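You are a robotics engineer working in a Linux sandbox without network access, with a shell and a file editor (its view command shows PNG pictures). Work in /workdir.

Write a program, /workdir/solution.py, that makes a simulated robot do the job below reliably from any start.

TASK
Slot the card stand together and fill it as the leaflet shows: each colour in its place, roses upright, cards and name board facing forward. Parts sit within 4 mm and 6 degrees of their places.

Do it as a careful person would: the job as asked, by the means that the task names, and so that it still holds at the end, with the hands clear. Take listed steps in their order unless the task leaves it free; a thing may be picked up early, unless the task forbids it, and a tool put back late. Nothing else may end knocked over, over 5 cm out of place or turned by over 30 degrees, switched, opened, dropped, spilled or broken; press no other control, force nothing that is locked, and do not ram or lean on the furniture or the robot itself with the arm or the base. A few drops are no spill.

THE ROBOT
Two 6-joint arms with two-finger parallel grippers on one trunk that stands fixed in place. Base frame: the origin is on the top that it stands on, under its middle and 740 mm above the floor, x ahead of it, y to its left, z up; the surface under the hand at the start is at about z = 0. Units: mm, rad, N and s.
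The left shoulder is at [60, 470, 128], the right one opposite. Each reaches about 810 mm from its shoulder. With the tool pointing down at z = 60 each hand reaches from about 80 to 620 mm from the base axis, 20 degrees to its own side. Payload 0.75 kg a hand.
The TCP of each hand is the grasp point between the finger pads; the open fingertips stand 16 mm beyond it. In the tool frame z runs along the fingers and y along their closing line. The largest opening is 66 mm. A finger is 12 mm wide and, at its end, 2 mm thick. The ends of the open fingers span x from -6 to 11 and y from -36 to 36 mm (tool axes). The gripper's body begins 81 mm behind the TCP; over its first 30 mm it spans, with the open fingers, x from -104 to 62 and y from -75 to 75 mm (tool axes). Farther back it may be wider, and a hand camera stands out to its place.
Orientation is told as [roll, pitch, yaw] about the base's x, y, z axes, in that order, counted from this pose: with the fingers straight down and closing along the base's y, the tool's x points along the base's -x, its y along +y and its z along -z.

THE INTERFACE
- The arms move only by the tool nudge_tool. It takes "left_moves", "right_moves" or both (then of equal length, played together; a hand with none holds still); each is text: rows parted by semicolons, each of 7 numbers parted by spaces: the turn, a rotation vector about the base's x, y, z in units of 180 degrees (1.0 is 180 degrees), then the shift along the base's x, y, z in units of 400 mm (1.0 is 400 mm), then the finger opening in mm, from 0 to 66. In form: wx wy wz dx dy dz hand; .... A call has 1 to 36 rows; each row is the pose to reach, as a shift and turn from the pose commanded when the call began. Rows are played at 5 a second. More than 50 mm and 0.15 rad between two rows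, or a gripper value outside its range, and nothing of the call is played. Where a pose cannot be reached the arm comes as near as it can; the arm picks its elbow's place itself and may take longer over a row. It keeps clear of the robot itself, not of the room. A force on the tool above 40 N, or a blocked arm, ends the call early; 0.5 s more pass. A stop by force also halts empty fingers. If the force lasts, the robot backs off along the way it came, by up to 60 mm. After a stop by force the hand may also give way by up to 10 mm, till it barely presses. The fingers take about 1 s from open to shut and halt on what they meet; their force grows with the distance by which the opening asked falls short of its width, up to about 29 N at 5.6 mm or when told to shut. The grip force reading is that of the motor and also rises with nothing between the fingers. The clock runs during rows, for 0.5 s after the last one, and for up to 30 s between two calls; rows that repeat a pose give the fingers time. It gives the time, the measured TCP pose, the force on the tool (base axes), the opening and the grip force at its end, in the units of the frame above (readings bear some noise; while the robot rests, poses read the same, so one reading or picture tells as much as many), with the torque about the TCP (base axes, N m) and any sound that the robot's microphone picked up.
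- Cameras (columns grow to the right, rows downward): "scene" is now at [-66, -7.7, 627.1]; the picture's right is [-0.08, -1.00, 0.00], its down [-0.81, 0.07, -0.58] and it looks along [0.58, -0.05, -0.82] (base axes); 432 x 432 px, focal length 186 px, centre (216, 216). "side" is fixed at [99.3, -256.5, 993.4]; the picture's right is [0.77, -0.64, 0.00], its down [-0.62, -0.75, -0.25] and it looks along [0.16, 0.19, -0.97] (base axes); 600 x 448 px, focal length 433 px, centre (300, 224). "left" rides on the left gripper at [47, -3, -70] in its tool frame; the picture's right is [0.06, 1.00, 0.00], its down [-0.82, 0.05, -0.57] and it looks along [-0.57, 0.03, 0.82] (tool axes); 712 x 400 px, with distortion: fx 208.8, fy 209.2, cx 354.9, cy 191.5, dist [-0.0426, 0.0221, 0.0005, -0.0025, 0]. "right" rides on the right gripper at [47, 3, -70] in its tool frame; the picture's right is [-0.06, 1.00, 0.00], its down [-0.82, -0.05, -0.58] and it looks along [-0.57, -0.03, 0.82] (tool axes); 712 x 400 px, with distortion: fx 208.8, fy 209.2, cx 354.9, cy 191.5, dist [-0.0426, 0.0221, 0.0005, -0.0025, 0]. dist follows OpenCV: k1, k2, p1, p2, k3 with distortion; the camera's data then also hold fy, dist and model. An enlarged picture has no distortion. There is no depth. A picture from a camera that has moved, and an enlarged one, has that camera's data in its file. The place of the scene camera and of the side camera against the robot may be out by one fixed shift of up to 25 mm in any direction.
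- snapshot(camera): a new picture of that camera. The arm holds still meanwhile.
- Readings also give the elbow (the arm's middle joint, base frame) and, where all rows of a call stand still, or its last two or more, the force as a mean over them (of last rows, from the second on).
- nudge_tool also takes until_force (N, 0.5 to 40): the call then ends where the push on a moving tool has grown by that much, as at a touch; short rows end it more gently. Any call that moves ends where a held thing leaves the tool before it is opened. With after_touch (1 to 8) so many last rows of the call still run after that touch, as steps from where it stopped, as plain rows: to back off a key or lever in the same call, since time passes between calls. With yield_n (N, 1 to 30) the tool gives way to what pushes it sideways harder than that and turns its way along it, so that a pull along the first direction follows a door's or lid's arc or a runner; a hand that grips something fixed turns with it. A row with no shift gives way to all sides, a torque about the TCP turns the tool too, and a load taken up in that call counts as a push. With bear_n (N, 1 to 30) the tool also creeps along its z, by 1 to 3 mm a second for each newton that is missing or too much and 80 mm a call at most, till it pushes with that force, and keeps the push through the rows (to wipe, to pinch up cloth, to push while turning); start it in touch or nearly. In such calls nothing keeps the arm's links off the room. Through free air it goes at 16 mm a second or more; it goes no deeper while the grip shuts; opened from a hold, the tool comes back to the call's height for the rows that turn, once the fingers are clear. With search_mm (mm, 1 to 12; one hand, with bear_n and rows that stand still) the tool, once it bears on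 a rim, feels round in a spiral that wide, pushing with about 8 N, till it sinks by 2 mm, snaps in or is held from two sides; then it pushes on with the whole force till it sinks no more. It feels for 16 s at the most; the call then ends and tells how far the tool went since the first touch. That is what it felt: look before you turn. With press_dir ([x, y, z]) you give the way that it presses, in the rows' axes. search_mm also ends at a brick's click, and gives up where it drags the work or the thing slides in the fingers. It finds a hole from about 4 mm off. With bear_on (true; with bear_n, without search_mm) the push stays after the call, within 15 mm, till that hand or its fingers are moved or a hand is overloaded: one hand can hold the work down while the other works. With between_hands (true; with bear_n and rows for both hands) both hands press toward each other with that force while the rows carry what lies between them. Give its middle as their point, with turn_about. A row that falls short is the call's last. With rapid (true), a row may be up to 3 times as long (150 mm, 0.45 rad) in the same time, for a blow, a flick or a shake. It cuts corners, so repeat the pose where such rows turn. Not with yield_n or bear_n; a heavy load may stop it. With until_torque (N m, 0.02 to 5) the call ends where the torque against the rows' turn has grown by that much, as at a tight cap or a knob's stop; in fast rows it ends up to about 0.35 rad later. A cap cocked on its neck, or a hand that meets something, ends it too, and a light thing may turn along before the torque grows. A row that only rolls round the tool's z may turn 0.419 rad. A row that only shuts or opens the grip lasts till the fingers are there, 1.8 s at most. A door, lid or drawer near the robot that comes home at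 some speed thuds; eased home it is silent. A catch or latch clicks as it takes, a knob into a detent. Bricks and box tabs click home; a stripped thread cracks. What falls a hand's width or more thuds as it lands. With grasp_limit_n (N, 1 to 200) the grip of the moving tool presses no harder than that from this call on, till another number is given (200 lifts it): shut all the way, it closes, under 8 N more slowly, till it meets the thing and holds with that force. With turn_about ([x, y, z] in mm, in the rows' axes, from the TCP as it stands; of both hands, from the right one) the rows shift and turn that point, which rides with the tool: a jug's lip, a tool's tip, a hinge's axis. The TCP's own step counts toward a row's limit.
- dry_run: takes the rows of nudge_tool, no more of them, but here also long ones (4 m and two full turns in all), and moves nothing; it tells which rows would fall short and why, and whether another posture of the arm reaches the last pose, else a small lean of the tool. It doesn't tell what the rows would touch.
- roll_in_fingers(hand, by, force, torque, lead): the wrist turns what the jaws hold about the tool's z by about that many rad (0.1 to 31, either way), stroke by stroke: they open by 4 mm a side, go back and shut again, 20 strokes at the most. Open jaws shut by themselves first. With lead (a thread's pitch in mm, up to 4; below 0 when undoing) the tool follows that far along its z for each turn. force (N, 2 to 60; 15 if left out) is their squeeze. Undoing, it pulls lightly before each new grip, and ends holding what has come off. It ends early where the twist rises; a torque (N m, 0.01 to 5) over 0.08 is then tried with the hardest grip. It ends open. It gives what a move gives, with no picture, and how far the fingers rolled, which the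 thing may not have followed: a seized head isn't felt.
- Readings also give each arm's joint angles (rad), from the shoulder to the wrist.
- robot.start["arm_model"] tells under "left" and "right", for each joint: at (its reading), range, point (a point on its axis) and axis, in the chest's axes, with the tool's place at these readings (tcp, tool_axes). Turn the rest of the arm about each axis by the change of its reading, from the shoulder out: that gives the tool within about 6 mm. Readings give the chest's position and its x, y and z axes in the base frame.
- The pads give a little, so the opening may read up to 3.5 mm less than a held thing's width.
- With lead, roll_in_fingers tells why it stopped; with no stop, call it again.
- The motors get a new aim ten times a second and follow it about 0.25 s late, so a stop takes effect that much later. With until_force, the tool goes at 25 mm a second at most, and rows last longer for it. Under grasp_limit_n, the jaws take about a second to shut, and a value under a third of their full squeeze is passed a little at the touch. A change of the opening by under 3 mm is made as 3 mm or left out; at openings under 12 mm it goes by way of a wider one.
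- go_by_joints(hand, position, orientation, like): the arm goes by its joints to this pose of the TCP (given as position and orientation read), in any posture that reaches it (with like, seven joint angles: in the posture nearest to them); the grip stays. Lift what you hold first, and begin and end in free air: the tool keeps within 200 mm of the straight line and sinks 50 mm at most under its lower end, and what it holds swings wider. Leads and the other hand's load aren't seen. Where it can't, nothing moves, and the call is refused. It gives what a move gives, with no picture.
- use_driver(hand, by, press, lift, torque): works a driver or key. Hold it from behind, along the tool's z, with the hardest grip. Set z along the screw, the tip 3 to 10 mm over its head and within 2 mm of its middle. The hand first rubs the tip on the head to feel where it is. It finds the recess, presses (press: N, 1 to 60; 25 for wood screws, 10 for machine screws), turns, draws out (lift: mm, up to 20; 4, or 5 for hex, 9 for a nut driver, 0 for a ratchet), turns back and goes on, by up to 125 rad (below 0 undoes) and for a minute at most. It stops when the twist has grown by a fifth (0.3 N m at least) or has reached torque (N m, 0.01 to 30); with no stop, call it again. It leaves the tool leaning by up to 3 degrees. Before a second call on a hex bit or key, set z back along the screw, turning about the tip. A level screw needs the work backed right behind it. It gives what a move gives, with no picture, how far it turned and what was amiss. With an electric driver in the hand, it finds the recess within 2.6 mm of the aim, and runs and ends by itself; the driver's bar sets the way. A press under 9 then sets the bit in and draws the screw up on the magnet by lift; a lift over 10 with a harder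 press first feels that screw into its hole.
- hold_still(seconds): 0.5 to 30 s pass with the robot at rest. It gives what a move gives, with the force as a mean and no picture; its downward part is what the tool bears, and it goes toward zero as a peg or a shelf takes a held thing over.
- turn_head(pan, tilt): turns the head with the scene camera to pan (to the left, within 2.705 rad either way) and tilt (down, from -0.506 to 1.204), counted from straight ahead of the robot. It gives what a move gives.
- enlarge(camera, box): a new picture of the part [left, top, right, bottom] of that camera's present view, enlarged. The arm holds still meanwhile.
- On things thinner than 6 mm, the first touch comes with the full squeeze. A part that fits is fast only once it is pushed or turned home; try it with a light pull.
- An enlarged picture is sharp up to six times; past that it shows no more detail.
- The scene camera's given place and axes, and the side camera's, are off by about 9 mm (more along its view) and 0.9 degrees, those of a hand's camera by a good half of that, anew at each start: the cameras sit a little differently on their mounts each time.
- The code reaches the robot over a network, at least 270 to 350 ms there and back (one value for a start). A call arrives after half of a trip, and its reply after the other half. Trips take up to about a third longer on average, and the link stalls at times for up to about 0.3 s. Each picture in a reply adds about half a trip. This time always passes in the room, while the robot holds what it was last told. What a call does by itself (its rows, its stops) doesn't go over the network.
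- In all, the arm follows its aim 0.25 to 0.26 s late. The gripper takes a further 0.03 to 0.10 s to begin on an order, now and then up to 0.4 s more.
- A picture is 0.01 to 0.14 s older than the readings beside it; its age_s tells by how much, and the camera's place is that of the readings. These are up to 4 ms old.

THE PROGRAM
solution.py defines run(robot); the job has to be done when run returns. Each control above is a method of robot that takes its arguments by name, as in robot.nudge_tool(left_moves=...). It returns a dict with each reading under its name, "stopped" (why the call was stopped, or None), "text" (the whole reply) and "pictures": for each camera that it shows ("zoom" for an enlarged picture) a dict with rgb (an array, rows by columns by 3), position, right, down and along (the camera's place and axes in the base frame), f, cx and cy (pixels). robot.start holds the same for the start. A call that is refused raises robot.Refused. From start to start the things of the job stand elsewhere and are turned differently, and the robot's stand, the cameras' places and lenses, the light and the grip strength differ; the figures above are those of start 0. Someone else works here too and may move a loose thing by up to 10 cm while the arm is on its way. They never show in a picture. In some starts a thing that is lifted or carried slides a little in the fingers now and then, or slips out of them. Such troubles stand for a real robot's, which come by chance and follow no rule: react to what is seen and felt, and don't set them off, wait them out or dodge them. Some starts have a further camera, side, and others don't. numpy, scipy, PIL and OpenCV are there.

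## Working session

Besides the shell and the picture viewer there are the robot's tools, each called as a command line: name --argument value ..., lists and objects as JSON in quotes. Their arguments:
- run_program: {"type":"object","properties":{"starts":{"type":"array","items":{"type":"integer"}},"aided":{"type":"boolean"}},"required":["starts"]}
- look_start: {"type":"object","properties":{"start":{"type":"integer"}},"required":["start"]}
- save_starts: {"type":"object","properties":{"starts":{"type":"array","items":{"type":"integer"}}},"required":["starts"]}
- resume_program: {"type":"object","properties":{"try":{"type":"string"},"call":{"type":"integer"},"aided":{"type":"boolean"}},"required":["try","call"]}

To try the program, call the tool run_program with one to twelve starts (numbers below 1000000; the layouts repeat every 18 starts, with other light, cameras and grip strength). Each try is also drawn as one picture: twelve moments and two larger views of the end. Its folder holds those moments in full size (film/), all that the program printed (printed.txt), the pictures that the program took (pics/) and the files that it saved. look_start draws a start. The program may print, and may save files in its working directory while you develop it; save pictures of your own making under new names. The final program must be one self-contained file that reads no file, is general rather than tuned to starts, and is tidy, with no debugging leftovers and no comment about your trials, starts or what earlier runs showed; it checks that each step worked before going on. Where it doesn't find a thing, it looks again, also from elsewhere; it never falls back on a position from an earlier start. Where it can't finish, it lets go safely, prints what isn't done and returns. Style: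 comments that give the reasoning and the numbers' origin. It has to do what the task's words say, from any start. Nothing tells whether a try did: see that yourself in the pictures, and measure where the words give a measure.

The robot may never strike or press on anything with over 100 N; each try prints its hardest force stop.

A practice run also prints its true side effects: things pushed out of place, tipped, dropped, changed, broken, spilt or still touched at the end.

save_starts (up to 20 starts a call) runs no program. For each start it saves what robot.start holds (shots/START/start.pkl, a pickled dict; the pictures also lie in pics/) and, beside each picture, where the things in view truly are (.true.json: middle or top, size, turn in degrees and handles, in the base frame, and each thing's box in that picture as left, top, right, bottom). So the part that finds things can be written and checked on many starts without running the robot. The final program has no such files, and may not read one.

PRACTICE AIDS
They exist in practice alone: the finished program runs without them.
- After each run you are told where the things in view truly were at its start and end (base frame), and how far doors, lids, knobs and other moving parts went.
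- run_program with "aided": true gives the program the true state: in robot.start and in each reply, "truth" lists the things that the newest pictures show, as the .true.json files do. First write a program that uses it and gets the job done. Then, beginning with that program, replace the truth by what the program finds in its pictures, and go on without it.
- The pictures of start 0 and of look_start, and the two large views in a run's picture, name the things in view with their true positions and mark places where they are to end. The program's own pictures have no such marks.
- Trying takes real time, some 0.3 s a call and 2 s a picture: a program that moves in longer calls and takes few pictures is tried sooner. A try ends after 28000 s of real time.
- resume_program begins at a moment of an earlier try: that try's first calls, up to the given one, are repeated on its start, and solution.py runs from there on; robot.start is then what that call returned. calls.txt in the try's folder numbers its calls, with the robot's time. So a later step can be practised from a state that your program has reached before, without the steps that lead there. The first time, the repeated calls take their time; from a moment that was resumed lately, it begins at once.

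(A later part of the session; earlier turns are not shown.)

```bash
cd /workdir; cat dev/p7_job.py
```

```text
# ----------------------------------------------------------------------------
# The job
# ----------------------------------------------------------------------------

# The leaflet's steps 6 to 8, as seen from the front: the back row first, left before right.
CARD_ORDER = ("purple", "red", "blue", "green", "pink", "yellow")
# Where the panels' seats put the bottoms of the crosspieces: (y, z) in the frame of the base.
RAIL_AT, BOARD_AT = (54.4, 94), (-59, 20)
LEDGES_AT = {"front": (-36.2, 23), "middle": (-3.6, 53), "back": (29.0, 83)}
LEAN_PIVOT = pose((0, -13, 7))      # a leaning ledge rests on the front ends of its notches


def seats_of(kit):
    """The leaflet's steps."""
    panels = [Seat(f"{name} panel", kit.panels, [], pose((x, 0, PANEL_FOOT)), (13,), early=1.5)
              for name, x in (("left", -PANEL_X), ("right", PANEL_X))]
    # The rail passes the posts' tops, then its notches go over the seats.
    rail = Seat("back rail", [kit.rail], panels, pose((0, *RAIL_AT)), (30, 14))
    # A ledge passes the post behind it, then the one in front; then its notches go over the seats.
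    ledges = [Seat(f"{name} ledge", kit.ledges, panels, pose((0, *at)), (45, 15, 7))
              for name, at in LEDGES_AT.items()]
    # Upright, the finger behind the back ledge would not fit in front of the rail.
    ledges[2].lean, ledges[2].early, ledges[2].gates = 8 * DEG, 2, (41, 15, 7)
    # The finger behind the board meets the front ledge if it goes all the way down.
    board = Seat("name board", [kit.board], panels, pose((0, *BOARD_AT)), (18, 6), early=2.5)
    places = [(ledge, x) for ledge in ledges[::-1] for x in (-CARD_X, CARD_X)]
    cards = [Seat(f"{colour} card", [card for card in kit.cards if card.name == colour], [ledge],
                  ledge.local @ pose((x, 0, LEDGE.high[2] - CARD_DEPTH)), (CARD_DEPTH,), early=4)
             for colour, (ledge, x) in zip(CARD_ORDER, places)]
    return [*panels, rail, *ledges, board, *cards]


class Failed(Exception):
    """A step did not work out."""


class Job:
    def __init__(self, robot):
        self.cell = Cell(robot)
        self.model, self.arms = self.cell.model, self.cell.arms
        self.kit = Finder(self.cell)
        self.base = self.kit.base
        self.planner = Planner(self.cell)
        self.prints = dict.fromkeys([*self.kit.cards, self.kit.board], 0.0)
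        self.seats = []

    # ---- getting about and looking ----

    def go(self, arm, goal):
        """Travel to a posture; the other arm makes way if it has to."""
        try:
            path = self.planner.route(arm, goal)
        except Blocked:
            other = self.cell.other(arm)
            self.cell.travel(other, self.planner.route(other, parked(other)))
            path = self.planner.route(arm, goal)
        self.cell.travel(arm, path)

    def park(self):
        for arm in self.arms:
            self.go(arm, parked(arm))

    def fit(self, views, bodies, tag=''):
        quality = self.model.fit(views, bodies)
        for view in views:  #DEV
            n = draw(self.model, view, bodies, tag + '_' + view.camera.name)  #DEV
        say(' fit', n, tag, ' '.join('%s %.2f/%d' % (b.name[:6], *q) for b, q in quality.items() if q[1] > 0))  #DEV
        return quality

    # ---- the survey ----

    def survey(self):
        """Find everything with the scene camera, then learn each arm's errors with its own camera."""
        self.park()
        # Six overlapping tiles enlarge the workplace about 2.5 times.
        tiles = [box(*xs, *ys, 0, 40) for xs in ((-80, 320), (260, 680)) for ys in ((-620, -150), (-230, 230), (150, 560))]
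        views = [self.cell.picture(self.cell.scene, tile) for tile in tiles]
        missing = self.kit.roots
        for _ in range(2):
            missing = [root for root in missing if not self.kit.locate(root, views)]
        if missing:
            raise Failed("not found: " + ", ".join(root.name for root in missing))
        self.planner.things = [body for root in self.kit.roots for body in self.kit.group(root)]
        self.read_prints(views)
        for arm in self.arms:
            self.calibrate(arm)

    def read_prints(self, views):
        for part in self.prints:
            self.prints[part] += sum(self.kit.read_print(view, part) for view in views)

    def calibrate(self, arm):
        near = self.kit.cards if arm is self.cell.left else [*self.kit.ledges, self.kit.board]
        bodies = [body for body in self.planner.things if body is not self.kit.leaflet]
        for things, elevation in ((near, 15), (near, 55), ([self.base], 35)):
            points = np.concatenate([thing.corners for thing in things])
            centre = points.mean(0)
            # Until its errors are known, the hand may be 30 mm from where it is read.
            postures = self.planner.viewpoints(arm, centre, (300, 380), 45)
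            heading = unit((centre - arm.shoulder[:3, 3]) * [1, 1, 0])
            wish = np.sin(elevation * DEG) * heading - np.cos(elevation * DEG) * UP
            tools = arm.chain(postures)[-1]
            self.go(arm, postures[(tools[:, :3, 2] @ wish - 0.3 * abs(postures[:, 5])).argmax()])
            self.fit([self.cell.picture(arm.camera)], arm.fingers, 'fingers')
            views = [self.cell.picture(arm.camera), self.cell.picture(arm.camera, points)]
            self.fit(views, bodies + arm.fingers, 'cal')
            self.read_prints(views)
        say(arm.name, arm.zero_errors / DEG, tw(inv(arm.shoulder) @ arm.mount.local), tw(inv(arm.lens) @ arm.camera.local))  #DEV
        self.go(arm, parked(arm))

    # ---- planning ----

    def place_of(self, seat):
        """Where a seat truly is: its supports have some play."""
        nominal = self.base.world @ seat.local
        if not seat.supports:
            return nominal
        feet = seat.parts[0].kind.feet
        moves = np.array([apply(inv(nominal) @ support.part.world @ inv(support.local) @ seat.local, foot) - foot
                          for support, foot in zip(itertools.cycle(seat.supports), feet)])
        return nominal @ flat(*moves[:, :2].mean(0), (moves[1, 1] - moves[0, 1]) / np.ptp(feet[:, 0]))

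    def target(self, seat, height=0.0):
        """The pose in which a part comes in, so high above its seat."""
        lean = LEAN_PIVOT @ pose(rotation=(seat.lean, 0, 0)) @ inv(LEAN_PIVOT)
        return shifted(self.place_of(seat) @ lean, UP * height)

    def choose(self, seat):
        used = [other.part for other in self.seats]
        return self.planner.choose(seat, self.target(seat), [part for part in seat.parts if part not in used])

    def rehearse(self):
        """What speaks against building the stand on the base as it now counts."""
        state, total = self.model.state(), 0.0
        for seat in self.seats:
            try:
                plan = self.choose(seat)
                total, seat.part = total + plan.cost, plan.part
                say('  plan', seat.name, describe(plan))  #DEV
            except Blocked:
                say('  plan', seat.name, 'BLOCKED')  #DEV
                used = [other.part for other in self.seats]
                total, seat.part = total + 100, next(part for part in seat.parts if part not in used)
            seat.part.parent, seat.part.local = self.base, seat.local
        for seat in self.seats:
            seat.part = None
        self.model.restore(state)
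        return total

    def choose_front(self):
        """The base is the same from both sides. The front that faces the robot is the easier to see."""
        costs = []
        for _ in range(2):
            costs.append(self.rehearse() - 4 * self.base.world[:3, 1] @ unit(self.base.world[:3, 3]))
            self.model.turn_round(self.base)
        say('fronts', costs)  #DEV
        if costs[1] < costs[0]:
            self.model.turn_round(self.base)

    # ---- taking ----

    def loosen_grip(self, arm, sigma):
        """Allow for the held part having moved between the pads; sigma is in tool axes."""
        self.model.loosen(arm.held, sigma, inv(arm.held.local) @ pose(TIP))

    def near(self, part):
        """The bodies that show where a part is: itself, what it rests on, and their neighbours."""
        bodies = [body for body in self.planner.things if body is not self.kit.leaflet]
        return [body for body in bodies if np.linalg.norm((body.world - part.world)[:3, 3]) < 160]

    def grasp(self, arm, part, grasp, slant=0.0):
        """Close a hand on a part, wherever that is: at rest or in the other hand."""
        cell, kind = self.cell, part.kind

        def goal():
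            return part.world @ pose(rotation=slant * np.array(kind.along)) @ grasp

        arm.opening = kind.opening
        self.go(arm, arm.posture(backed(goal(), APPROACH)))
        quality = self.fit([cell.picture(arm.camera), cell.picture(arm.camera, part.corners)], self.near(part), 'pre')
        if quality[part][0] < 0.6:
            raise Failed(f"the {part.name} is not where it was")
        cell.line(arm, backed(goal(), DIP))
        arm.learn_sag(0.7)
        tips = TIP + np.outer((-20, 20), (1, 0, 0))
        for _ in range(3):
            cell.settle(arm, goal(), -DIP * goal()[:3, 2], tips, (0.8, 1.2))
            self.fit([cell.picture(arm.camera, part.corners)], self.near(part), 'at')
            say(' grasp miss', tw(pose(-TIP) @ inv(goal()) @ arm.hand.world @ pose(TIP)))  #DEV
            if np.linalg.norm(apply(goal(), tips) - apply(arm.hand.world, tips), axis=1).max() < 2:
                break
        cell.grip(arm, 0)
        say(' width', arm.width)  #DEV
        if abs(arm.width - kind.thickness + 0.5) > 2:
            raise Failed(f"the fingers did not close on the {part.name}")
        # The pads centre and square the part; where it lies along them stays as it was seen.
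        off = twist(pose(-TIP) @ inv(arm.hand.world) @ goal() @ pose(TIP)) * [1, 0, 1, 0, 1, 0]
        local = pose(TIP) @ pose(off[:3], off[3:]) @ pose(-TIP) @ inv(grasp)
        self.model.reset(part, arm.hand, local, spread(0, 0))
        arm.held = part
        self.loosen_grip(arm, spread((1, 0.4, 1), (1, 1.5, 0.7)))

    def let_go(self, arm, kind):
        arm.held = None
        self.cell.grip(arm, release_width(kind))
        self.cell.line(arm, backed(arm.chain(arm.wanted)[-1], APPROACH), 8)

    def fetch(self, plan):
        """Take the part, pass it on if the plan says so, and give the arm that then holds it."""
        arm, part = plan.arm, plan.part
        self.grasp(arm, part, plan.grasp, plan.slant)
        self.cell.slide(arm, UP * part.kind.rise, 8)
        self.fit([self.cell.picture(arm.camera, part.corners)], [part], 'held')
        say(' in hand', tw(pose(-TIP) @ part.local @ plan.grasp @ pose(TIP)), arm.width)  #DEV
        if plan.regrasp is not None:
            giver, arm = arm, self.cell.other(arm)
            self.go(giver, giver.posture(plan.meeting @ plan.grasp))
            self.loosen_grip(giver, spread((2, 0.1, 2), (0.2, 2, 0.2)))
            self.grasp(arm, part, plan.regrasp)
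            self.let_go(giver, part.kind)
        if plan.turned:
            self.model.turn_round(part)
        return arm

    # ---- placing ----

    def misses(self, seat, part):
        """How far the part's feet are from where they belong: two rows of x, y, z in the seat's axes."""
        feet = part.kind.feet
        return apply(inv(self.place_of(seat)), apply(part.world, feet) - apply(self.target(seat), feet)
                     + self.place_of(seat)[:3, 3])

    def watch(self, arm, seat, points):
        """Bring the other hand's camera to where it best tells whether the part is lined up."""
        model, observer, part = self.model, self.cell.other(arm), arm.held
        stand, state = self.kit.group(self.base), model.state()
        tools = np.array([self.target(seat, height) @ inv(part.local) for height in (0, seat.gates[0] + HOVER + DIP)])
        course = arm.posture(np.r_[tools, backed(tools[:1], APPROACH)])
        postures = self.planner.viewpoints(observer, points.mean(0), (190, 260), 22,
                                           arm.bulk(course, part.kind.opening, arm.load))
        arm.set_links(arm.posture(self.target(seat, seat.gates[0] + HOVER) @ inv(part.local)))
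        self.loosen_grip(arm, spread(2, 2))
        for camera in (arm.camera, self.cell.scene):
            model.covariance = model.foreseen(self.cell.lenses[camera].zoomed(points), [part, *stand], 3)
        rows = model.motion(seat.supports[0].part if seat.supports else self.base, part)
        feet = np.concatenate([np.c_[np.eye(3), np.cross(foot, np.eye(3))] for foot in part.kind.feet]) @ rows
        costs = []
        for angles in postures[self.planner.random.permutation(len(postures))[:40]]:
            observer.set_links(angles)
            left = model.foreseen(self.cell.lenses[observer.camera].zoomed(points), [part, *stand], 1.5)
            costs.append((np.sqrt(np.trace(feet @ left @ feet.T)), len(costs), angles))
        model.restore(state)
        say(' watch', len(postures), np.round([cost[0] for cost in sorted(costs)[::6]], 2))  #DEV
        for _, _, angles in sorted(costs)[:5]:
            try:
                observer.opening = WIDEST
                self.cell.travel(observer, self.planner.route(observer, angles))
                return [observer.camera]
            except Blocked:
                continue
        return []

    def place(self, arm, seat):
        cell, part, kind = self.cell, arm.held, arm.held.kind
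        stand, hover = self.kit.group(self.base), seat.gates[0] + HOVER
        points = np.concatenate([apply(self.target(seat, height), kind.shape.corners) for height in (0, hover)])
        points[:, 2] = np.minimum(points[:, 2], self.target(seat, hover + 35)[2, 3])

        def tool(height):
            return self.target(seat, height) @ inv(part.local)

        def look(tag):
            quality = self.fit([cell.picture(camera, points) for camera in cameras], [part, *stand], tag)
            say('  misses', self.misses(seat, part).ravel(), 'tilt', tw(inv(self.target(seat)) @ part.world)[3:], 'in hand', tw(pose(-TIP) @ part.local @ inv(first) @ pose(TIP)),  #DEV
                'base', tw(self.base.world)[[0, 1, 5]], 'F', arm.force, arm.width)  #DEV
            return quality

        first = part.local  #DEV
        self.go(arm, arm.posture(tool(hover + DIP)))
        cameras = [*self.watch(arm, seat, points), arm.camera, cell.scene]
        self.loosen_grip(arm, spread((2, 0.1, 2), (0.2, 2, 0.2)))
        self.model.loosen(self.base, spread((1, 1, 0), (0, 0, 0.5)))
        look('above')
        feet = apply(part.local, kind.feet)
        cell.settle(arm, tool(hover + 8), UP * DIP, feet, (1.5, 2))
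        for attempt in range(8):
            for _ in range(3):
                cell.settle(arm, tool(hover), UP * DIP, feet, (0.25, 1.2))
                look('hover')
                if abs(self.misses(seat, part)[:, :2]).max() < 0.35:
                    break
            height = hover
            for gate in seat.gates:
                below = max(gate - 3.5, seat.early)
                cell.slide(arm, UP * (below - self.misses(seat, part)[:, 2].mean()), 5)
                self.loosen_grip(arm, spread((0.5, 0.1, 1), (0.3, 1, 0.2)))
                self.model.loosen(self.base, spread((0.5, 0.5, 0), (0, 0, 0.3)))
                for support in seat.supports:
                    self.model.loosen(support.part, spread((0.2, 0.2, 0), 0.2))
                look('gate%d' % gate)
                if self.misses(seat, part)[:, 2].max() > gate - 1:
                    say(' CAUGHT', seat.name, gate)  #DEV
                    cell.slide(arm, UP * (hover + 5 - below), 5)
                    break
            else:
                break
        else:
            raise Failed(f"the {seat.name} would not go in")
        cell.slide(arm, UP * (seat.early - self.misses(seat, part)[:, 2].mean()), 5)
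        self.let_go(arm, kind)
        self.model.reset(part, self.base, inv(self.base.world) @ self.place_of(seat), spread((1, 1, 2), 1.5))
        self.model.loosen(self.base, spread((1, 1, 0), (0, 0, 0.5)))
        quality = self.fit([cell.picture(camera, points) for camera in cameras], [part, *stand], 'done')
        say('PLACED', seat.name, 'attempts', attempt + 1, tw(inv(seat.local) @ part.local), quality[part])  #DEV
        print('PLACED', seat.name, attempt + 1, tw(inv(seat.local) @ part.local).round(1), flush=True)  #DEV
        seat.part = part

    def fill(self, seat):
        plan = self.choose(seat)
        say('=====', seat.name, describe(plan), time.process_time())  #DEV
        self.place(self.fetch(plan), seat)

    def work(self):
        self.survey()
        say(self.prints.values())  #DEV
        for part, sure in self.prints.items():
            if sure < 0:
                self.model.turn_round(part)
        self.seats = seats_of(self.kit)
        self.choose_front()
        for seat in self.seats:
            self.fill(seat)
        self.park()


def run(robot):
    Job(robot).work()
```

```bash
cd /workdir; cat dev/p3_vision.py
```

```text
# ----------------------------------------------------------------------------
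# Vision: the known shapes are fitted to the edges in the pictures. Cameras, hands
# and parts are frames in one tree, with one joint covariance (a Kalman filter).
# ----------------------------------------------------------------------------

def spread(mm, degrees):
    """Standard deviations of a pose: one number or three for each half."""
    return np.r_[np.broadcast_to(mm, 3), np.broadcast_to(degrees, 3) * DEG]


class Frame:
    def __init__(self, name, parent, local, shape=None, colour=BLACK):
        self.name, self.parent, self.local = name, parent, local
        self.shape, self.colour = shape, np.array(colour, float)
        self.free = []      # which of its three shifts and three turns are unknowns
        self.slot = None    # their rows of the covariance

    @property
    def world(self):
        return self.local if self.parent is None else self.parent.world @ self.local

    @property
    def corners(self):
        return apply(self.world, self.shape.corners)

    def chain(self):
        return [self] + ([] if self.parent is None else self.parent.chain())


class Lens:
    """A pinhole camera on a frame of the model."""

    def __init__(self, camera, size, focal, centre):
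        self.camera, self.size, self.focal, self.centre = camera, size, focal, centre

    def project(self, points):
        """Pixels of points that are given in the camera's frame."""
        return points[..., :2] / np.maximum(points[..., 2:], 1e-3) * self.focal + self.centre

    def pixels(self, points):
        return self.project(apply(inv(self.camera.world), points))

    def rays(self, pixels):
        return np.c_[(pixels - self.centre) / self.focal, np.ones(len(pixels))]

    def inside(self, pixels, margin=3):
        return ((pixels >= margin) & (pixels < self.size - 1 - margin)).all(-1)

    def window(self, points):
        """The corner and size of the part of the picture that shows these points."""
        pixels = np.clip(self.pixels(points), 0, self.size)
        # Enlarging gains nothing past six times.
        size = self.size * np.clip((np.ptp(pixels, axis=0) / self.size).max() * 1.05, 1 / 6, 1)
        return np.clip((pixels.min(0) + pixels.max(0) - size) / 2, 0, self.size - size), size

    def zoomed(self, points):
        corner, size = self.window(points)
        scale = self.size / size
        return Lens(self.camera, self.size, self.focal * scale, (self.centre - corner) * scale)


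class View(Lens):
    """An enlarged picture; these have no distortion. The gain takes out its colour cast."""

    def __init__(self, picture, camera, gain=1):
        # Pixel centres are at whole numbers here, and half a pixel further in the camera's data.
        super().__init__(camera, np.array(picture["rgb"].shape[1::-1]),
                         np.array([picture["f"], picture.get("fy", picture["f"])], float),
                         np.array([picture["cx"], picture["cy"]]) - 0.5)
        self.rgb = picture["rgb"]
        self.image = cv2.GaussianBlur((self.rgb * gain).astype(np.float32), (0, 0), 0.7)

    def colours(self, pixels):
        grid = pixels.reshape(len(pixels), -1, 2).astype(np.float32)
        out = cv2.remap(self.image, grid, None, cv2.INTER_LINEAR, borderMode=cv2.BORDER_REPLICATE)
        return out.reshape(pixels.shape[:-1] + (3,))

    def gain(self):
        """What would give the table its usual colour; it is the bluest thing in the workplace."""
        pixels = self.pixels(np.mgrid[0:600:12, -450:450:12, 0:1].reshape(3, -1).T)
        seen = self.colours(pixels[self.inside(pixels), None])[:, 0]
        seen = seen[seen[:, 2] > 0.6 * np.percentile(seen[:, 2], 80)]
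        blueness = seen[:, 2] / (seen[:, 0] + 1)
        return TABLE / np.median(seen[blueness >= np.percentile(blueness, 30)], axis=0)


def tones(rgb):
    """Log colours with brightness played down, since shadows change it and leave the hue."""
    logs = np.log(rgb + 12)
    return logs - 0.7 * logs.mean(-1, keepdims=True)


class Samples:
    """Points on visible edges, as arrays with one row for each."""

    def __init__(self, **arrays):
        self.__dict__.update(arrays)

    def __len__(self):
        return len(self.pixel)

    def __getitem__(self, rows):
        return Samples(**{key: value[rows] for key, value in self.__dict__.items()})


class Model:
    """All frames, how well each is known, and the fit to pictures."""

    def __init__(self):
        self.frames = []
        self.covariance = np.zeros((0, 0))
        self.random = np.random.default_rng(0)

    def add(self, frame, sigma=None, free=range(6)):
        self.frames.append(frame)
        if sigma is not None:
            count = len(self.covariance)
            frame.free, frame.slot = list(free), slice(count, count + len(free))
            self.covariance = np.pad(self.covariance, (0, len(free)))
            self.loosen(frame, sigma)
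        return frame

    def loosen(self, frame, sigma, about=np.eye(4)):
        """Allow for a frame having moved, by shifts and turns of a pose that rides on it."""
        root = (adjoint(about) * sigma)[frame.free]
        self.covariance[frame.slot, frame.slot] += root @ root.T

    def fade(self, frame, keep, sigma, rest=np.eye(4)):
        """Let a frame's offset from its place of rest partly die away, and a new one arise."""
        frame.local = between(rest, frame.local, keep)
        self.covariance[frame.slot] *= keep
        self.covariance[:, frame.slot] *= keep
        self.loosen(frame, sigma * np.sqrt(1 - keep ** 2))

    def reset(self, frame, parent, local, sigma, about=np.eye(4)):
        """Hang a frame anew, forgetting what was known of it."""
        frame.parent, frame.local = parent, local
        self.covariance[frame.slot] = 0
        self.covariance[:, frame.slot] = 0
        self.loosen(frame, sigma, about)

    def turn_round(self, frame):
        """Count the other side of a thing that looks the same from both as its front."""
        frame.local = frame.local @ HALF_TURN
        signs = np.diag(adjoint(HALF_TURN))
        self.covariance[frame.slot] *= signs[:, None]
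        self.covariance[:, frame.slot] *= signs

    def state(self):
        return [(frame, frame.parent, frame.local) for frame in self.frames], self.covariance.copy()

    def restore(self, state):
        for frame, parent, local in state[0]:
            frame.parent, frame.local = parent, local
        self.covariance = state[1].copy()

    def displace(self, state, change):
        for frame, _, local in state[0]:
            if frame.slot is not None:
                step = np.zeros(6)
                step[frame.free] = change[frame.slot]
                frame.local = local @ pose(step[:3], step[3:])

    def motion(self, frame, observer):
        """How the unknowns move a frame against an observer: 6 rows (shift of the
        observer's origin and turn, in its axes) by one column for each unknown."""
        out = np.zeros((6, len(self.covariance)))
        to_observer = inv(observer.world)
        for sign, chain in ((1, frame.chain()), (-1, observer.chain())):
            for link in chain:
                if link.slot is not None:
                    seen = to_observer @ link.world
                    out[:, link.slot] += sign * adjoint(seen)[:, link.free]
        return out

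    def doubt(self, frame, other):
        """Standard deviations of a frame's pose against another, in its own axes."""
        rows = self.motion(other, frame)
        return np.sqrt(np.diag(rows @ self.covariance @ rows.T))

    def trace(self, view, rays):
        """Depth and expected colour along rays of a view."""
        camera = view.camera.world
        depth = np.full(len(rays), np.inf)
        colour = np.tile(TABLE, (len(rays), 1))
        for body in self.frames:
            if body.shape is None:
                continue
            placed = body.world
            local = inv(placed) @ camera
            directions = rays @ local[:3, :3].T
            reach, normals = body.shape.cast(local[:3, 3], directions)
            hit = np.flatnonzero(reach < depth)
            if len(hit):
                depth[hit] = reach[hit]
                # The light comes from above: upright faces have about 0.62 of a top's brightness.
                shade = 0.62 + 0.38 * np.clip(normals[hit] @ placed[2, :3], -0.5, 1)
                points = local[:3, 3] + reach[hit, None] * directions[hit] + 0.05 * normals[hit]
                for hollow in body.shape.hollows:
                    within = ((points > hollow[:, 0]) & (points < hollow[:, 1])).all(1)
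                    shade[within & (points[:, 2] < body.shape.high[2])] = 0.3
                colour[hit] = shade[:, None] * body.colour
        return depth, colour

    def samples(self, view, bodies, spacing=7.0, most=12):
        """Points on the edges of the bodies that this view should show."""
        to_camera = inv(view.camera.world)
        found = []
        for index, body in enumerate(bodies):
            edges = apply(to_camera @ body.world, body.shape.edges)
            # Spread the points evenly over the stretch of each edge that is in the picture.
            shares = np.linspace(0, 1, 33)
            dense = edges[:, :1] + shares[:, None] * (edges[:, 1:] - edges[:, :1])
            pixels = view.project(dense)
            shown = view.inside(pixels) & (dense[..., 2] > 15)
            first, last = shown.argmax(1), 32 - shown[:, ::-1].argmax(1)
            rows = np.arange(len(edges))
            a, b = dense[rows, first], dense[rows, last]
            line = pixels[rows, last] - pixels[rows, first]
            length = np.linalg.norm(line, axis=1) * shown.any(1)
            counts = np.where(length < 5, 0, np.clip(length / spacing, 1, most)).astype(int)
            edge = np.repeat(rows, counts)
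            share = (np.arange(len(edge)) - np.repeat(counts.cumsum() - counts, counts) + 0.5) / counts[edge]
            share = share * a[edge, 2] / (share * a[edge, 2] + (1 - share) * b[edge, 2])
            found.append((a[edge] + share[:, None] * (b - a)[edge], unit(line[edge]), np.full(len(edge), index),
                          np.clip(length[edge] / counts[edge] * 0.3, 1, 4), counts[edge]))
        point, along, owner, stretch, count = (np.concatenate(column) for column in zip(*found))
        normal = along[:, ::-1] * [-1, 1]
        out = Samples(point=point, pixel=view.project(point), normal=normal, owner=owner, stretch=stretch,
                      weight=np.minimum(1, np.sqrt(3 / count)))
        if not len(out):
            return out
        out = out[self.trace(view, view.rays(out.pixel))[0] > out.point[:, 2] - 0.7]
        if not len(out):
            return out
        sides = self.trace(view, view.rays(np.r_[out.pixel + 1.5 * out.normal, out.pixel - 1.5 * out.normal]))
        ahead, behind = np.split(sides[1], 2)
        out.contrast = tones(ahead) - tones(behind)
        # Where both sides have the same colour there may be no edge to see.
        return out[np.linalg.norm(out.contrast, axis=1) > 0.06]

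    def jacobian(self, view, bodies, samples):
        """Pixels by which each unknown moves each sample across its edge."""
        scaled = samples.normal * view.focal / samples.point[:, 2:]
        gradient = np.c_[scaled, -(scaled * samples.point[:, :2]).sum(1) / samples.point[:, 2]]
        lever = np.c_[gradient, np.cross(samples.point, gradient)]
        out = np.zeros((len(samples), len(self.covariance)))
        for index in np.unique(samples.owner):
            rows = samples.owner == index
            out[rows] = lever[rows] @ self.motion(bodies[index], view.camera)
        return out

    def foreseen(self, lens, bodies, noise):
        """The covariance that would be left if the bodies' edges were seen where they are
        expected, give or take so many pixels."""
        samples = self.samples(lens, bodies, spacing=14, most=6)
        if not len(samples):
            return self.covariance
        plain = np.minimum(1, np.linalg.norm(samples.contrast, axis=1) / 0.4)
        rows = self.jacobian(lens, bodies, samples) * (plain * np.sqrt(samples.weight) / noise)[:, None]
        return np.linalg.solve(np.eye(len(rows.T)) + self.covariance @ rows.T @ rows, self.covariance)

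    def fit(self, views, bodies, groups=None):
        """Fit to views taken with nothing moved in between. Groups of bodies are
        searched for in turn, each narrowing the search for the next; then all are
        polished together. Gives {body: (share of its samples that match, their number)}."""
        state = self.state()
        prior = self.covariance
        change = np.zeros(len(prior))
        evidence = {}

        def posterior(items):
            information = sum((item[0] for item in items), 0 * prior)
            covariance = np.linalg.solve(np.eye(len(prior)) + prior @ information, prior)
            covariance = (covariance + covariance.T) / 2
            return covariance @ sum((item[1] for item in items), 0 * change), covariance

        def solve():
            change[:], self.covariance = posterior(evidence.values())
            self.displace(state, change)

        def gather(view, group, samples, rows, offset, weight):
            for index, body in enumerate(group):
                weighted = rows.T * (weight * (samples.owner == index))
                evidence[view, body] = weighted @ rows, weighted @ (offset + rows @ change)

        for view in views:
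            for group in groups or [bodies]:
                for _ in range(3):
                    samples = self.samples(view, group)
                    if len(samples) < 6:
                        break
                    rows = self.jacobian(view, group, samples)
                    mean, known = posterior([item for (seen, body), item in evidence.items()
                                             if seen is not view or body not in group])
                    offset, weight = search(view, samples, rows, mean - change, known, self.random)
                    before = change.copy()
                    gather(view, group, samples, rows, offset, weight)
                    solve()
                    if np.percentile(abs(rows @ (change - before)), 90) < 4:
                        break
        for tolerance in (1.6, 1.0):
            quality = {body: np.zeros(2) for body in bodies}
            for view in views:
                samples = self.samples(view, bodies)
                if not len(samples):
                    continue
                places, strengths = edge_candidates(view, samples, 5)
                offset, match = nearest(places, strengths, np.zeros(len(samples)), tolerance)
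                gather(view, bodies, samples, self.jacobian(view, bodies, samples), offset,
                       match * samples.weight / EDGE_NOISE ** 2)
                for index, body in enumerate(bodies):
                    counts = samples.weight ** 2 * (samples.owner == index)     # long edges count for no more
                    quality[body] += counts @ (match > 0.2), counts.sum()
            solve()
        return {body: (hits / max(count, 1), count) for body, (hits, count) in quality.items()}


EDGE_NOISE = 0.8    # px; more than one sample scatters by, since neighbours err alike


def edge_candidates(view, samples, reach, keep=6):
    """Colour steps across each sample's edge, within reach pixels: where they are,
    and how well (0 to 1) each suits the step that is expected there."""
    steps = np.arange(-reach - 3, reach + 4)
    along = samples.normal[:, ::-1] * [1, -1] * samples.stretch[:, None]
    pixels = samples.pixel[:, None] + steps[:, None] * samples.normal[:, None]
    profile = sum(view.colours(pixels + k * along[:, None]) for k in (-1, -0.5, 0, 0.5, 1)) / 5
    slope = np.linalg.norm(profile[:, 2:] - profile[:, :-2], axis=2)
    left, middle, right = slope[:, 1:-3], slope[:, 2:-2], slope[:, 3:-1]
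    peak = (middle >= left) & (middle > right) & view.inside(pixels[:, 3:-3], 2)
    places = steps[3:-3] + 0.5 * (right - left) / np.maximum(2 * middle - left - right, 1e-6) * peak
    shades = tones(profile)
    step = shades[:, 5:-1] - shades[:, 1:-5]
    agreement = (unit(step) * unit(samples.contrast)[:, None]).sum(2)
    # Steps under about 6 grey levels are grain, of the wood or of the camera.
    strengths = peak * middle ** 2 / (middle ** 2 + 80) * np.clip(0.35 + 0.85 * agreement, 0.03, 1)
    best = np.argsort(-strengths, axis=1)[:, :keep]
    return np.take_along_axis(places, best, 1), np.take_along_axis(strengths, best, 1)


def nearest(places, strengths, expected, tolerance):
    """For each sample the candidate that best suits the expected place, and how well."""
    misses = (places - expected[..., None]) / np.expand_dims(tolerance, -1)
    matches = strengths / (1 + misses ** 2 / 2) ** 2
    best = matches.argmax(-1)[..., None]
    return (np.take_along_axis(np.broadcast_to(places, matches.shape), best, -1)[..., 0],
            np.take_along_axis(matches, best, -1)[..., 0])


def search(view, samples, rows, mean, covariance, random, crowd=160):
    """Tell which picture edge belongs to which sample where the pose is too
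    uncertain to take the nearest. Many guesses each tie a few random samples to
    edges; the guess that explains most of the other samples wins."""
    used = np.flatnonzero(abs(rows).max(0) > 0)
    sizes, axes = np.linalg.eigh(covariance[np.ix_(used, used)])
    full = rows[:, used] @ (axes * np.sqrt(np.maximum(sizes, 0)))
    sizes, axes = np.linalg.eigh(full.T @ full)
    count = int(np.clip((sizes > 0.1 * len(rows)).sum(), 1, 12))
    modes = full @ axes[:, -count:]
    centre = rows @ mean
    sigma = np.linalg.norm(full, axis=1)
    noise = np.sqrt(0.8 + np.maximum(sigma ** 2 - (modes ** 2).sum(1), 0))
    reach = int(np.clip(np.percentile(abs(centre) + 3 * sigma, 90), 5, 60))
    places, strengths = edge_candidates(view, samples, reach, keep=4 + reach // 6)
    places = places - centre[:, None]
    guesses = np.zeros((crowd, count))
    doubts = np.tile(np.eye(count), (crowd, 1, 1))
    judges = random.permutation(len(rows))[:200]

    def scores(guesses, tolerance, rows):
        match = nearest(places[rows], strengths[rows], guesses @ modes[rows].T, tolerance * noise[rows])[1]
        return match @ samples.weight[rows] * len(modes) / len(match.T) - 0.7 * (guesses ** 2).sum(1)

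    for stage in range(3 if reach > 8 else 1):
        for _ in range(count + 2):
            pick = random.choice(len(rows), crowd, p=samples.weight / samples.weight.sum())
            gain = np.einsum("hij,hj->hi", doubts, modes[pick])
            variance = (gain * modes[pick]).sum(1) + noise[pick] ** 2
            misses = places[pick] - (guesses * modes[pick]).sum(1)[:, None]
            odds = strengths[pick] ** 2 * np.exp(-misses ** 2 / (2 * variance[:, None]))
            choice = (np.c_[odds, np.full(crowd, 0.04)] / random.exponential(size=(crowd, odds.shape[1] + 1))).argmax(1)
            tied = choice < odds.shape[1]
            share = gain * (tied / variance)[:, None]
            guesses += share * misses[np.arange(crowd), choice * tied, None]
            doubts -= share[:, :, None] * gain[:, None]
        best = np.argsort(-scores(guesses, (2.5, 1.8, 1.4)[stage], judges))[:crowd // 4]
        guesses, doubts = np.tile(guesses[best], (4, 1)), np.tile(doubts[best], (4, 1, 1))
    guesses = np.r_[guesses[:12], np.zeros((1, count))]
    for tolerance in (2.0, 1.5, 1.2):
        offset, match = nearest(places, strengths, guesses @ modes.T, tolerance * noise)
        weighted = modes.T * (match * samples.weight / noise ** 2)[:, None]
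        guesses = np.linalg.solve(weighted @ modes + np.eye(count), weighted @ offset[..., None])[..., 0]
    winner = guesses[scores(guesses, 1.0, slice(None)).argmax()]
    offset, match = nearest(places, strengths, modes @ winner, 1.2 * noise)
    return offset + centre, match * samples.weight / (1.5 * noise) ** 2
```

```bash
cd /workdir; cat dev/p5_plan.py; cat dev/h_dev.py
```

```text
# ----------------------------------------------------------------------------
# Planning: which hand takes a part where, and how the arms get about
# ----------------------------------------------------------------------------

@dataclass(eq=False)
class Kind:
    """How a kind of part is held: by its two faces, near its top edge."""
    shape: Shape
    thickness: float
    opening: float          # of the fingers as they come; the part's neighbours leave no more room
    holds: list             # places for the fingertips: (mm along the part, height)
    lever: float            # how far (mm) off its centre of gravity a hold counts as poor
    rise: float             # the lift that gets it clear of its slot
    either_way: bool = False
    along: tuple = (1, 0, 0)
    balance: float = 0.0    # where the centre of gravity is, along the part

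    def grasps(self):
        """Tool poses in the part's frame, and what speaks against each."""
        tools, costs = [], []
        along, deepest = np.array(self.along, float), min(height for _, height in self.holds)
        for (spot, height), tilt, flip in itertools.product(self.holds, np.arange(-70, 71, 10), (1, -1)):
            upright = np.c_[flip * along, np.cross(-UP, flip * along), -UP]
            tool = pose(spot * along + height * UP, turn(np.cross(UP, along) * tilt * DEG) @ upright)
            tools.append(tool @ pose(-TIP))
            shallow = min(height - deepest, 4) / 8
            costs.append(((spot - self.balance) / self.lever) ** 2 + (tilt / 40) ** 2 + shallow)
        tools, costs = np.array(tools), np.array(costs)
        free = clearance(carried(tools, PALM.solid), self.shape.solid).min(1) > 8
        return tools[free], costs[free]

    @property
    def feet(self):
        """Two points of the lower edge that tell how well the part is lined up."""
        return np.outer((-1, 1), self.along) * min(self.shape.high @ self.along, PANEL_X)


def top_holds(spots, heights):
    return list(itertools.product(spots, heights))


LONG_SPOTS = (-70, -45, -20, 0, 20, 45, 70)
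PANEL_KIND = Kind(PANEL, 6, 26, [(20, 62), (-5, 40), (52, 85), (-35, 22)], 35, 45, along=(0, 1, 0), balance=20)
RAIL_KIND = Kind(RAIL, 6, 22, top_holds(LONG_SPOTS, [26]), 35, 60, either_way=True)
BOARD_KIND = Kind(BOARD, 6, 22, top_holds(LONG_SPOTS, [24]), 35, 60)
LEDGE_KIND = Kind(LEDGE, 26, 44, top_holds(LONG_SPOTS, [21]), 28, 60, either_way=True)
CARD_KIND = Kind(CARD, 3, 24, top_holds((-34, -17, 0, 17, 34), [77, 81]), 60, 45)


class Part(Frame):
    def __init__(self, name, parent, local, kind, colour):
        super().__init__(name, parent, local, kind.shape, colour)
        self.kind = kind


@dataclass
class Seat:
    """A place in the stand."""
    name: str
    parts: list         # any of these may go there
    supports: list      # what it rests on
    local: np.ndarray   # where it is in the frame of the base
    gates: tuple        # heights above it at which the part catches unless it is lined up
    early: float = 1.0  # the fingers let go this much above it
    lean: float = 0.0   # the part comes in leaning forward by this much
    part: Part = None   # what has been put there


@dataclass
class Plan:
    cost: float
    part: Part
    arm: Arm
    grasp: np.ndarray
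    slant: float                    # the grasp tips the part over sideways by this much
    turned: bool                    # whether the part goes into its seat back to front
    regrasp: np.ndarray = None      # the other hand's grasp, where the first cannot reach the seat
    meeting: np.ndarray = None      # the part's pose as it changes hands


class Blocked(Exception):
    """No free way was found."""


APPROACH = 70.0     # the hand comes and goes along its fingers over this length
HOVER = 4.0         # a part is lined up this much above its first gate
DIP = 22.0          # longer than the shoulder's dead band
HAND_GAP = 14.0     # between the two hands as a part changes hands
SLANT = 6 * DEG     # the blocks' slots let a part tip by 8 degrees; this gains 30 mm of reach
MARGIN = 12.0       # on the way, a hand runs up to about 6 mm off its path
# How much more room each piece of Arm.bulk is given, the less well its size is known.
PADDING = np.array([12, 0, 1, 1, 0, 1, 1, 4, 4, 4, 4])
TABLE_TOP = box(-900, 900, -900, 900, -99, 0)
# The scene camera's pole and head; each arm's foot plate and turret.
TRUNK = [taper((-50, 50, -50, 50), (-95, -25, -30, 30), 0, 540), box(-150, 40, -100, 100, 540, 720),
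         *(piece + SHOULDER * [1, side, 0] for side in (1, -1) for piece in
           (box(-95, 95, -95, 95, 0, 25), taper((-65, 65, -65, 65), (-50, 50, -50, 50), 25, 165)))]
# Other jobs' things lie about: low ones anywhere, tall ones beyond the arms' bases.
CLUTTER = [box(-900, 900, -900, 900, -99, 25), box(-900, 900, 650, 900, 0, 250), box(-900, 900, -900, -650, 0, 250),
           box(440, 900, 470, 900, 0, 270)]


def release_width(kind):
    """Under 12 mm the fingers would open by way of a wider opening anyway."""
    return max(kind.thickness + 6, 12)


def parked(arm):
    """A posture that leaves the table free, for the other arm and for the scene camera."""
    return joint_angles(arm.shoulder, pose((300, 500 * arm.side, 330), DOWN))


def facing_camera(arm, target, heading, elevation, distance):
    """The tool pose at which the hand's camera sees a point just beyond the fingertips.
    Elevation counts from straight down; the wrist hardly rolls."""
    axes = Rotation.from_euler("yz", [10 * DEG - elevation, heading]).as_matrix() @ DOWN
    sight = axes @ [-np.sin(10 * DEG), 0, np.cos(10 * DEG)]
    return pose(target - distance * sight - axes @ arm.lens[:3, 3], axes)


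class Planner:
    def __init__(self, cell):
        self.cell = cell
        self.things = []        # frames of all things whose places are known
        self.random = np.random.default_rng(0)

    def obstacles(self, without=None):
        held = [arm.held for arm in self.cell.arms]
        things = [apply(thing.world, thing.shape.solid) for thing in self.things
                  if thing is not without and thing not in held]
        return np.concatenate([np.array([TABLE_TOP, *TRUNK]), *things])

    def surroundings(self, arm):
        """All that an arm has to pass on its way."""
        other = self.cell.other(arm)
        bulk = other.bulk(other.wanted[None], max(other.width, other.opening), other.load)[0]
        return np.concatenate([self.obstacles(), CLUTTER, bulk])

    @staticmethod
    def room(arm, postures, width, fixed, load=None, most=25.0):
        free = clearance(arm.bulk(postures, width, load), fixed, most + PADDING.max())
        free[:, :len(PADDING)] -= PADDING
        return free.min(1)

    def strain(self, arm, stops, fixed):
        """What speaks against each of a list of courses, inf where it is impossible.
        A course has one pose from each stop: (tool poses, opening of the fingers)."""
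        postures = [arm.posture(tools) for tools, _ in stops]
        spare = np.min([slack(angles) for angles in postures], axis=0)
        room = np.where(spare > 0, 9.0, 0)
        for angles, (_, width) in zip(postures, stops):
            left = room > 1
            room[left] = np.minimum(room[left], self.room(arm, angles[left], width, fixed))
        return np.where(room > 1, ((9 - room) / 6) ** 2 + (np.maximum(0.25 - spare, 0) / 0.2) ** 2, np.inf)

    def taking(self, arm, part, slant):
        kind = part.kind
        tools = part.world @ pose(rotation=slant * np.array(kind.along)) @ kind.grasps[0]
        stops = [(backed(tools, far), kind.opening) for far in (0, APPROACH / 2, APPROACH)]
        stops.append((shifted(tools, UP * kind.rise), kind.thickness))
        return self.strain(arm, stops, self.obstacles(part)) + 4 * (slant != 0)

    def placing(self, arm, part, seat, target):
        kind = part.kind
        tools = shifted(target, UP * seat.early) @ kind.grasps[0]
        stops = [(shifted(tools, UP * height), kind.thickness) for height in (0, seat.gates[0] + HOVER + DIP)]
        stops += [(backed(tools, far), release_width(kind)) for far in (20, APPROACH)]
        return self.strain(arm, stops, self.obstacles(part))

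    def choose(self, seat, target, parts):
        """The best way to bring one of the parts to a seat: with one hand if that is possible."""
        kind = parts[0].kind
        tools, poor = kind.grasps
        facings = (np.eye(4), HALF_TURN)[:1 + kind.either_way]
        takes = {(arm, part, slant): self.taking(arm, part, slant) + poor
                 for arm in self.cell.arms for part in parts for slant in (0, SLANT, -SLANT)}
        places = {arm: np.array([self.placing(arm, parts[0], seat, target @ facing) for facing in facings])
                  for arm in self.cell.arms}
        plans = []
        for (arm, part, slant), take in takes.items():
            costs = take + places[arm]
            facing, index = np.unravel_index(costs.argmin(), costs.shape)
            plans.append(Plan(costs.min(), part, arm, tools[index], slant, facing == 1))
        best = min(plans, key=lambda plan: plan.cost)
        for (arm, part, slant), take in takes.items():
            if best.cost > 6:
                place = places[self.cell.other(arm)]
                for cost, first, second in self.pairs(kind, take, place.min(0) + poor, best.cost - 3):
                    meeting = self.meeting(arm, part, tools[first], tools[second])
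                    if meeting is not None:
                        best = Plan(cost + 3, part, arm, tools[first], slant, place[:, second].argmin() == 1,
                                    tools[second], meeting)
                        break
        if np.isinf(best.cost):
            raise Blocked("no grasp reaches both the part and its place")
        return best

    @staticmethod
    def pairs(kind, give, take, most):
        """Pairs of grasps that leave room for both hands at once, the best first."""
        tools = kind.grasps[0]
        hand = hand_pieces(kind.opening)
        found = []
        for first in np.argsort(give)[:40]:
            seconds = np.flatnonzero(give[first] + take < most)
            if len(seconds):
                free = clearance(carried(tools[seconds], hand), apply(tools[first], hand), HAND_GAP + 1).min(1)
                found += [(give[first] + take[second], first, second) for second in seconds[free > HAND_GAP]]
        return sorted(found)[:25]

    def meeting(self, giver, part, give, take):
        """A pose in mid-air, as low as may be, at which both hands can hold the part."""
        taker, kind = self.cell.other(giver), part.kind
        centres = np.array(list(itertools.product((140, 210, 280, 350, 420), (-110, 0, 110), (110, 170, 230, 290))))
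        roll_axis = np.cross(UP, kind.along)
        rolls = [(yaw, roll) for yaw in np.arange(0, 360, 30) for roll in (-20, 0, 20)]
        poses = np.repeat([pose(rotation=UP * yaw * DEG) @ pose(rotation=roll_axis * roll * DEG)
                           @ pose(-UP * kind.shape.high[2] / 2) for yaw, roll in rolls], len(centres), axis=0)
        poses[:, :3, 3] += np.tile(centres, (len(rolls), 1))
        costs = poses[:, 2, 3] / 150 + 8 * (1 - poses[:, 2, 2])
        fixed = np.concatenate([self.obstacles(part), CLUTTER])
        courses = [(arm, arm.posture(backed(poses @ grasp, far)))
                   for arm, grasp in ((giver, give), (taker, take)) for far in (0, APPROACH)]
        spare = np.min([slack(postures) for _, postures in courses], axis=0)
        costs += np.where(spare > 0.05, (np.maximum(0.35 - spare, 0) / 0.2) ** 2, np.inf)
        rows = np.argsort(costs)[:min(np.isfinite(costs).sum(), 120)]
        rows = rows[clearance(carried(poses[rows], kind.shape.solid), fixed).min(1) > 25]
        for arm, postures in courses:
            rows = rows[self.room(arm, postures[rows], kind.opening, fixed) > 20]
        for row in rows:
            bulk = giver.bulk(courses[0][1][row][None], kind.opening)[0]
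            if self.room(taker, courses[2][1][row][None], kind.opening, bulk)[0] > HAND_GAP - 5:
                return poses[row]
        return None

    def viewpoints(self, arm, centre, distances, room, keep_out=()):
        """The postures, with so much room round them, from which the hand's camera sees a point."""
        tools = np.array([facing_camera(arm, centre, heading * DEG, elevation * DEG, distance) for distance in distances
                          for elevation in (15, 35, 55, 70) for heading in range(0, 360, 20)])
        postures = arm.posture(tools)
        postures = postures[slack(postures) > 0.1]
        fixed = np.concatenate([self.surroundings(arm), np.reshape(keep_out, (-1, 8, 3))])
        return postures[self.room(arm, postures, WIDEST, fixed, most=room + 1.0) > room]

    def route(self, arm, goal):
        """Postures to go straight between (in joint angles) so as to get to a goal."""
        fixed, load = self.surroundings(arm), arm.load
        width = arm.width if arm.held else max(arm.width, arm.opening)
        ends = np.array([arm.wanted, goal])
        end_room = self.room(arm, ends, width, fixed, load)
        if end_room[1] < 1:
            raise Blocked("the goal is taken")

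        def free(postures):
            # Close to the ends there need be no more room than there is at them.
            far = np.linalg.norm((postures[:, None] - ends) * LEVERS, axis=2)
            need = np.clip((end_room - 3 + 0.03 * far).min(1), 0.5, MARGIN)
            return self.room(arm, postures, width, fixed, load) >= need

        @functools.cache
        def passable(a, b):
            return free(np.linspace(nodes[a], nodes[b], int(lengths[a, b] / 12) + 2)).all()

        nodes = [parked(arm)]
        for tool in arm.chain(ends)[-1]:
            inward = unit((arm.shoulder - tool)[:3, 3] * [1, 1, 0])
            tools = [shifted(tool, UP * rise + inward * pull) for rise in (35, 80, 150) for pull in (0, 60, 140)]
            nodes += list(arm.posture(np.array(tools + [backed(tool, 50), backed(tool, 120)])))
        nodes = np.array(nodes)
        mixes = self.random.random((30, 6))
        nodes = np.r_[nodes, mixes * self.random.choice(nodes, 30) + (1 - mixes) * self.random.choice(nodes, 30)]
        nodes = np.r_[ends, nodes[(slack(nodes) > 0) & free(nodes)]]
        lengths = np.linalg.norm((nodes[:, None] - nodes) * LEVERS, axis=2) + 50
        while True:
            totals, before = dijkstra(lengths, indices=1, return_predecessors=True)
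            if np.isinf(totals[0]):
                raise Blocked("no free way")
            path = [0]
            while path[-1] != 1:
                path.append(before[path[-1]])
            closed = next((leg for leg in zip(path, path[1:]) if not passable(*sorted(leg))), None)
            if closed is None:
                return nodes[path]
            lengths[closed] = lengths[closed[::-1]] = np.inf

# ---- dev helpers
import pickle,time,os,sys
np.set_printoptions(suppress=True,linewidth=250,precision=2)
LOG=open('log.txt','w')
def say(*a): print(*a,file=LOG,flush=True)
def tw(p): t=twist(p);return np.r_[t[:3],t[3:]/DEG].round(2)
def dg(t): return np.r_[t[:3],t[3:]/DEG].round(2)
COUNT=[0]
def draw(model,view,bodies,tag=''):
    im=view.rgb[...,::-1].copy();im=(255*(im/255.)**.8).astype('u1')
    s=model.samples(view,bodies,spacing=8,most=16) if bodies else []
    if len(s):
        p,q=edge_candidates(view,s,5);o,m=nearest(p,q,np.zeros(len(s)),1.0)
        for u,k in zip(s.pixel,m): cv2.circle(im,tuple((u*8).round().astype(int)),7,(0,255,0) if k>.2 else (0,0,255),-1,cv2.LINE_AA,3)
    os.makedirs('fit',exist_ok=True);COUNT[0]+=1;cv2.imwrite('fit/%03d_%s.jpg'%(COUNT[0],tag.replace(' ','_')),im,[cv2.IMWRITE_JPEG_QUALITY,88]);return COUNT[0]
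def scene_from_truth(m,truth):
    fl=spread([1,1,0],[0,0,.7]);B={};th={}
    for t in truth: th.setdefault(t['name'],[]).append(t)
    F=lambda t,z=0:flat(t['centre'][0],t['centre'][1],t['yaw']*DEG,z)
    def add(n,par,loc,sh,col,sg): B[n]=m.add((Part if isinstance(sh,Kind) else Frame)(n,par,loc,sh,col),sg);return B[n]
    b=F(th['card stand base'][0])
    if -b[:2,1]@[-.7,1]<0: b=b@flat(0,0,np.pi)
    add('base',None,b,BASE,DARK_WOOD,fl)
    ps=th['stepped side panel'];c=np.mean([p['centre'] for p in ps],0)
    pb=add('pb',None,flat(c[0],c[1],ps[0]['yaw']*DEG),PANEL_BLOCK,DARK_WOOD,fl)
    kit={'panels':[add('panel%d'%k,pb,pose((x,0,5)),PANEL_KIND,PALE_WOOD,spread([.4,1,0],[0,.3,.3])) for k,x in enumerate((22,-22))]}
    kit['ledges']=[add('ledge%d'%k,None,F(t),LEDGE_KIND,PALE_WOOD,fl) for k,t in enumerate(th['card ledge'])]
    c=np.mean([th['name board'][0]['centre'],th['back rail'][0]['centre']],0)
    bb=add('bb',None,flat(c[0],c[1],th['name board'][0]['yaw']*DEG),BOARD_BLOCK,DARK_WOOD,fl)
    kit['board']=[add('board',bb,pose((0,-21,5)),BOARD_KIND,TEAL,spread([1,.4,0],[.5,0,.3]))]
    kit['rail']=[add('rail',bb,pose((0,21,5)),RAIL_KIND,PALE_WOOD,spread([1,.4,0],[.5,0,.3]))]
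    cs=th['greeting card'];yw=cs[0]['yaw']*DEG;c=np.mean([p['centre'] for p in cs],0)
    cb=add('cb',None,flat(c[0],c[1],yw)@pose((0,-.8,0)),CARD_BLOCK,DARK_WOOD,fl)
    for (x,y),c in zip([(x,y) for y in(-60,0,60) for x in(-54,54)],['purple','blue','red','pink','yellow','green']):
        kit[c]=[add(c,cb,pose((x,y,5)),CARD_KIND,CARD_COLOURS[c],spread([1,.5,0],[3,0,.3]))]
    return B,kit
def describe(p):
    def d(g):
        al=np.array(p.part.kind.along);tip=apply(g,TIP);return '%d/%d/%d'%(round(tip@al),round(tip[2]),round(np.degrees(np.arcsin(-g[:3,2]@al))))
    return '%s %.1f %s'%(p.arm.name[0],p.cost,d(p.grasp))+('s' if p.slant else '')+('' if p.regrasp is None else '>'+d(p.regrasp)+'@'+str(p.meeting[:3,3].astype(int)))
```

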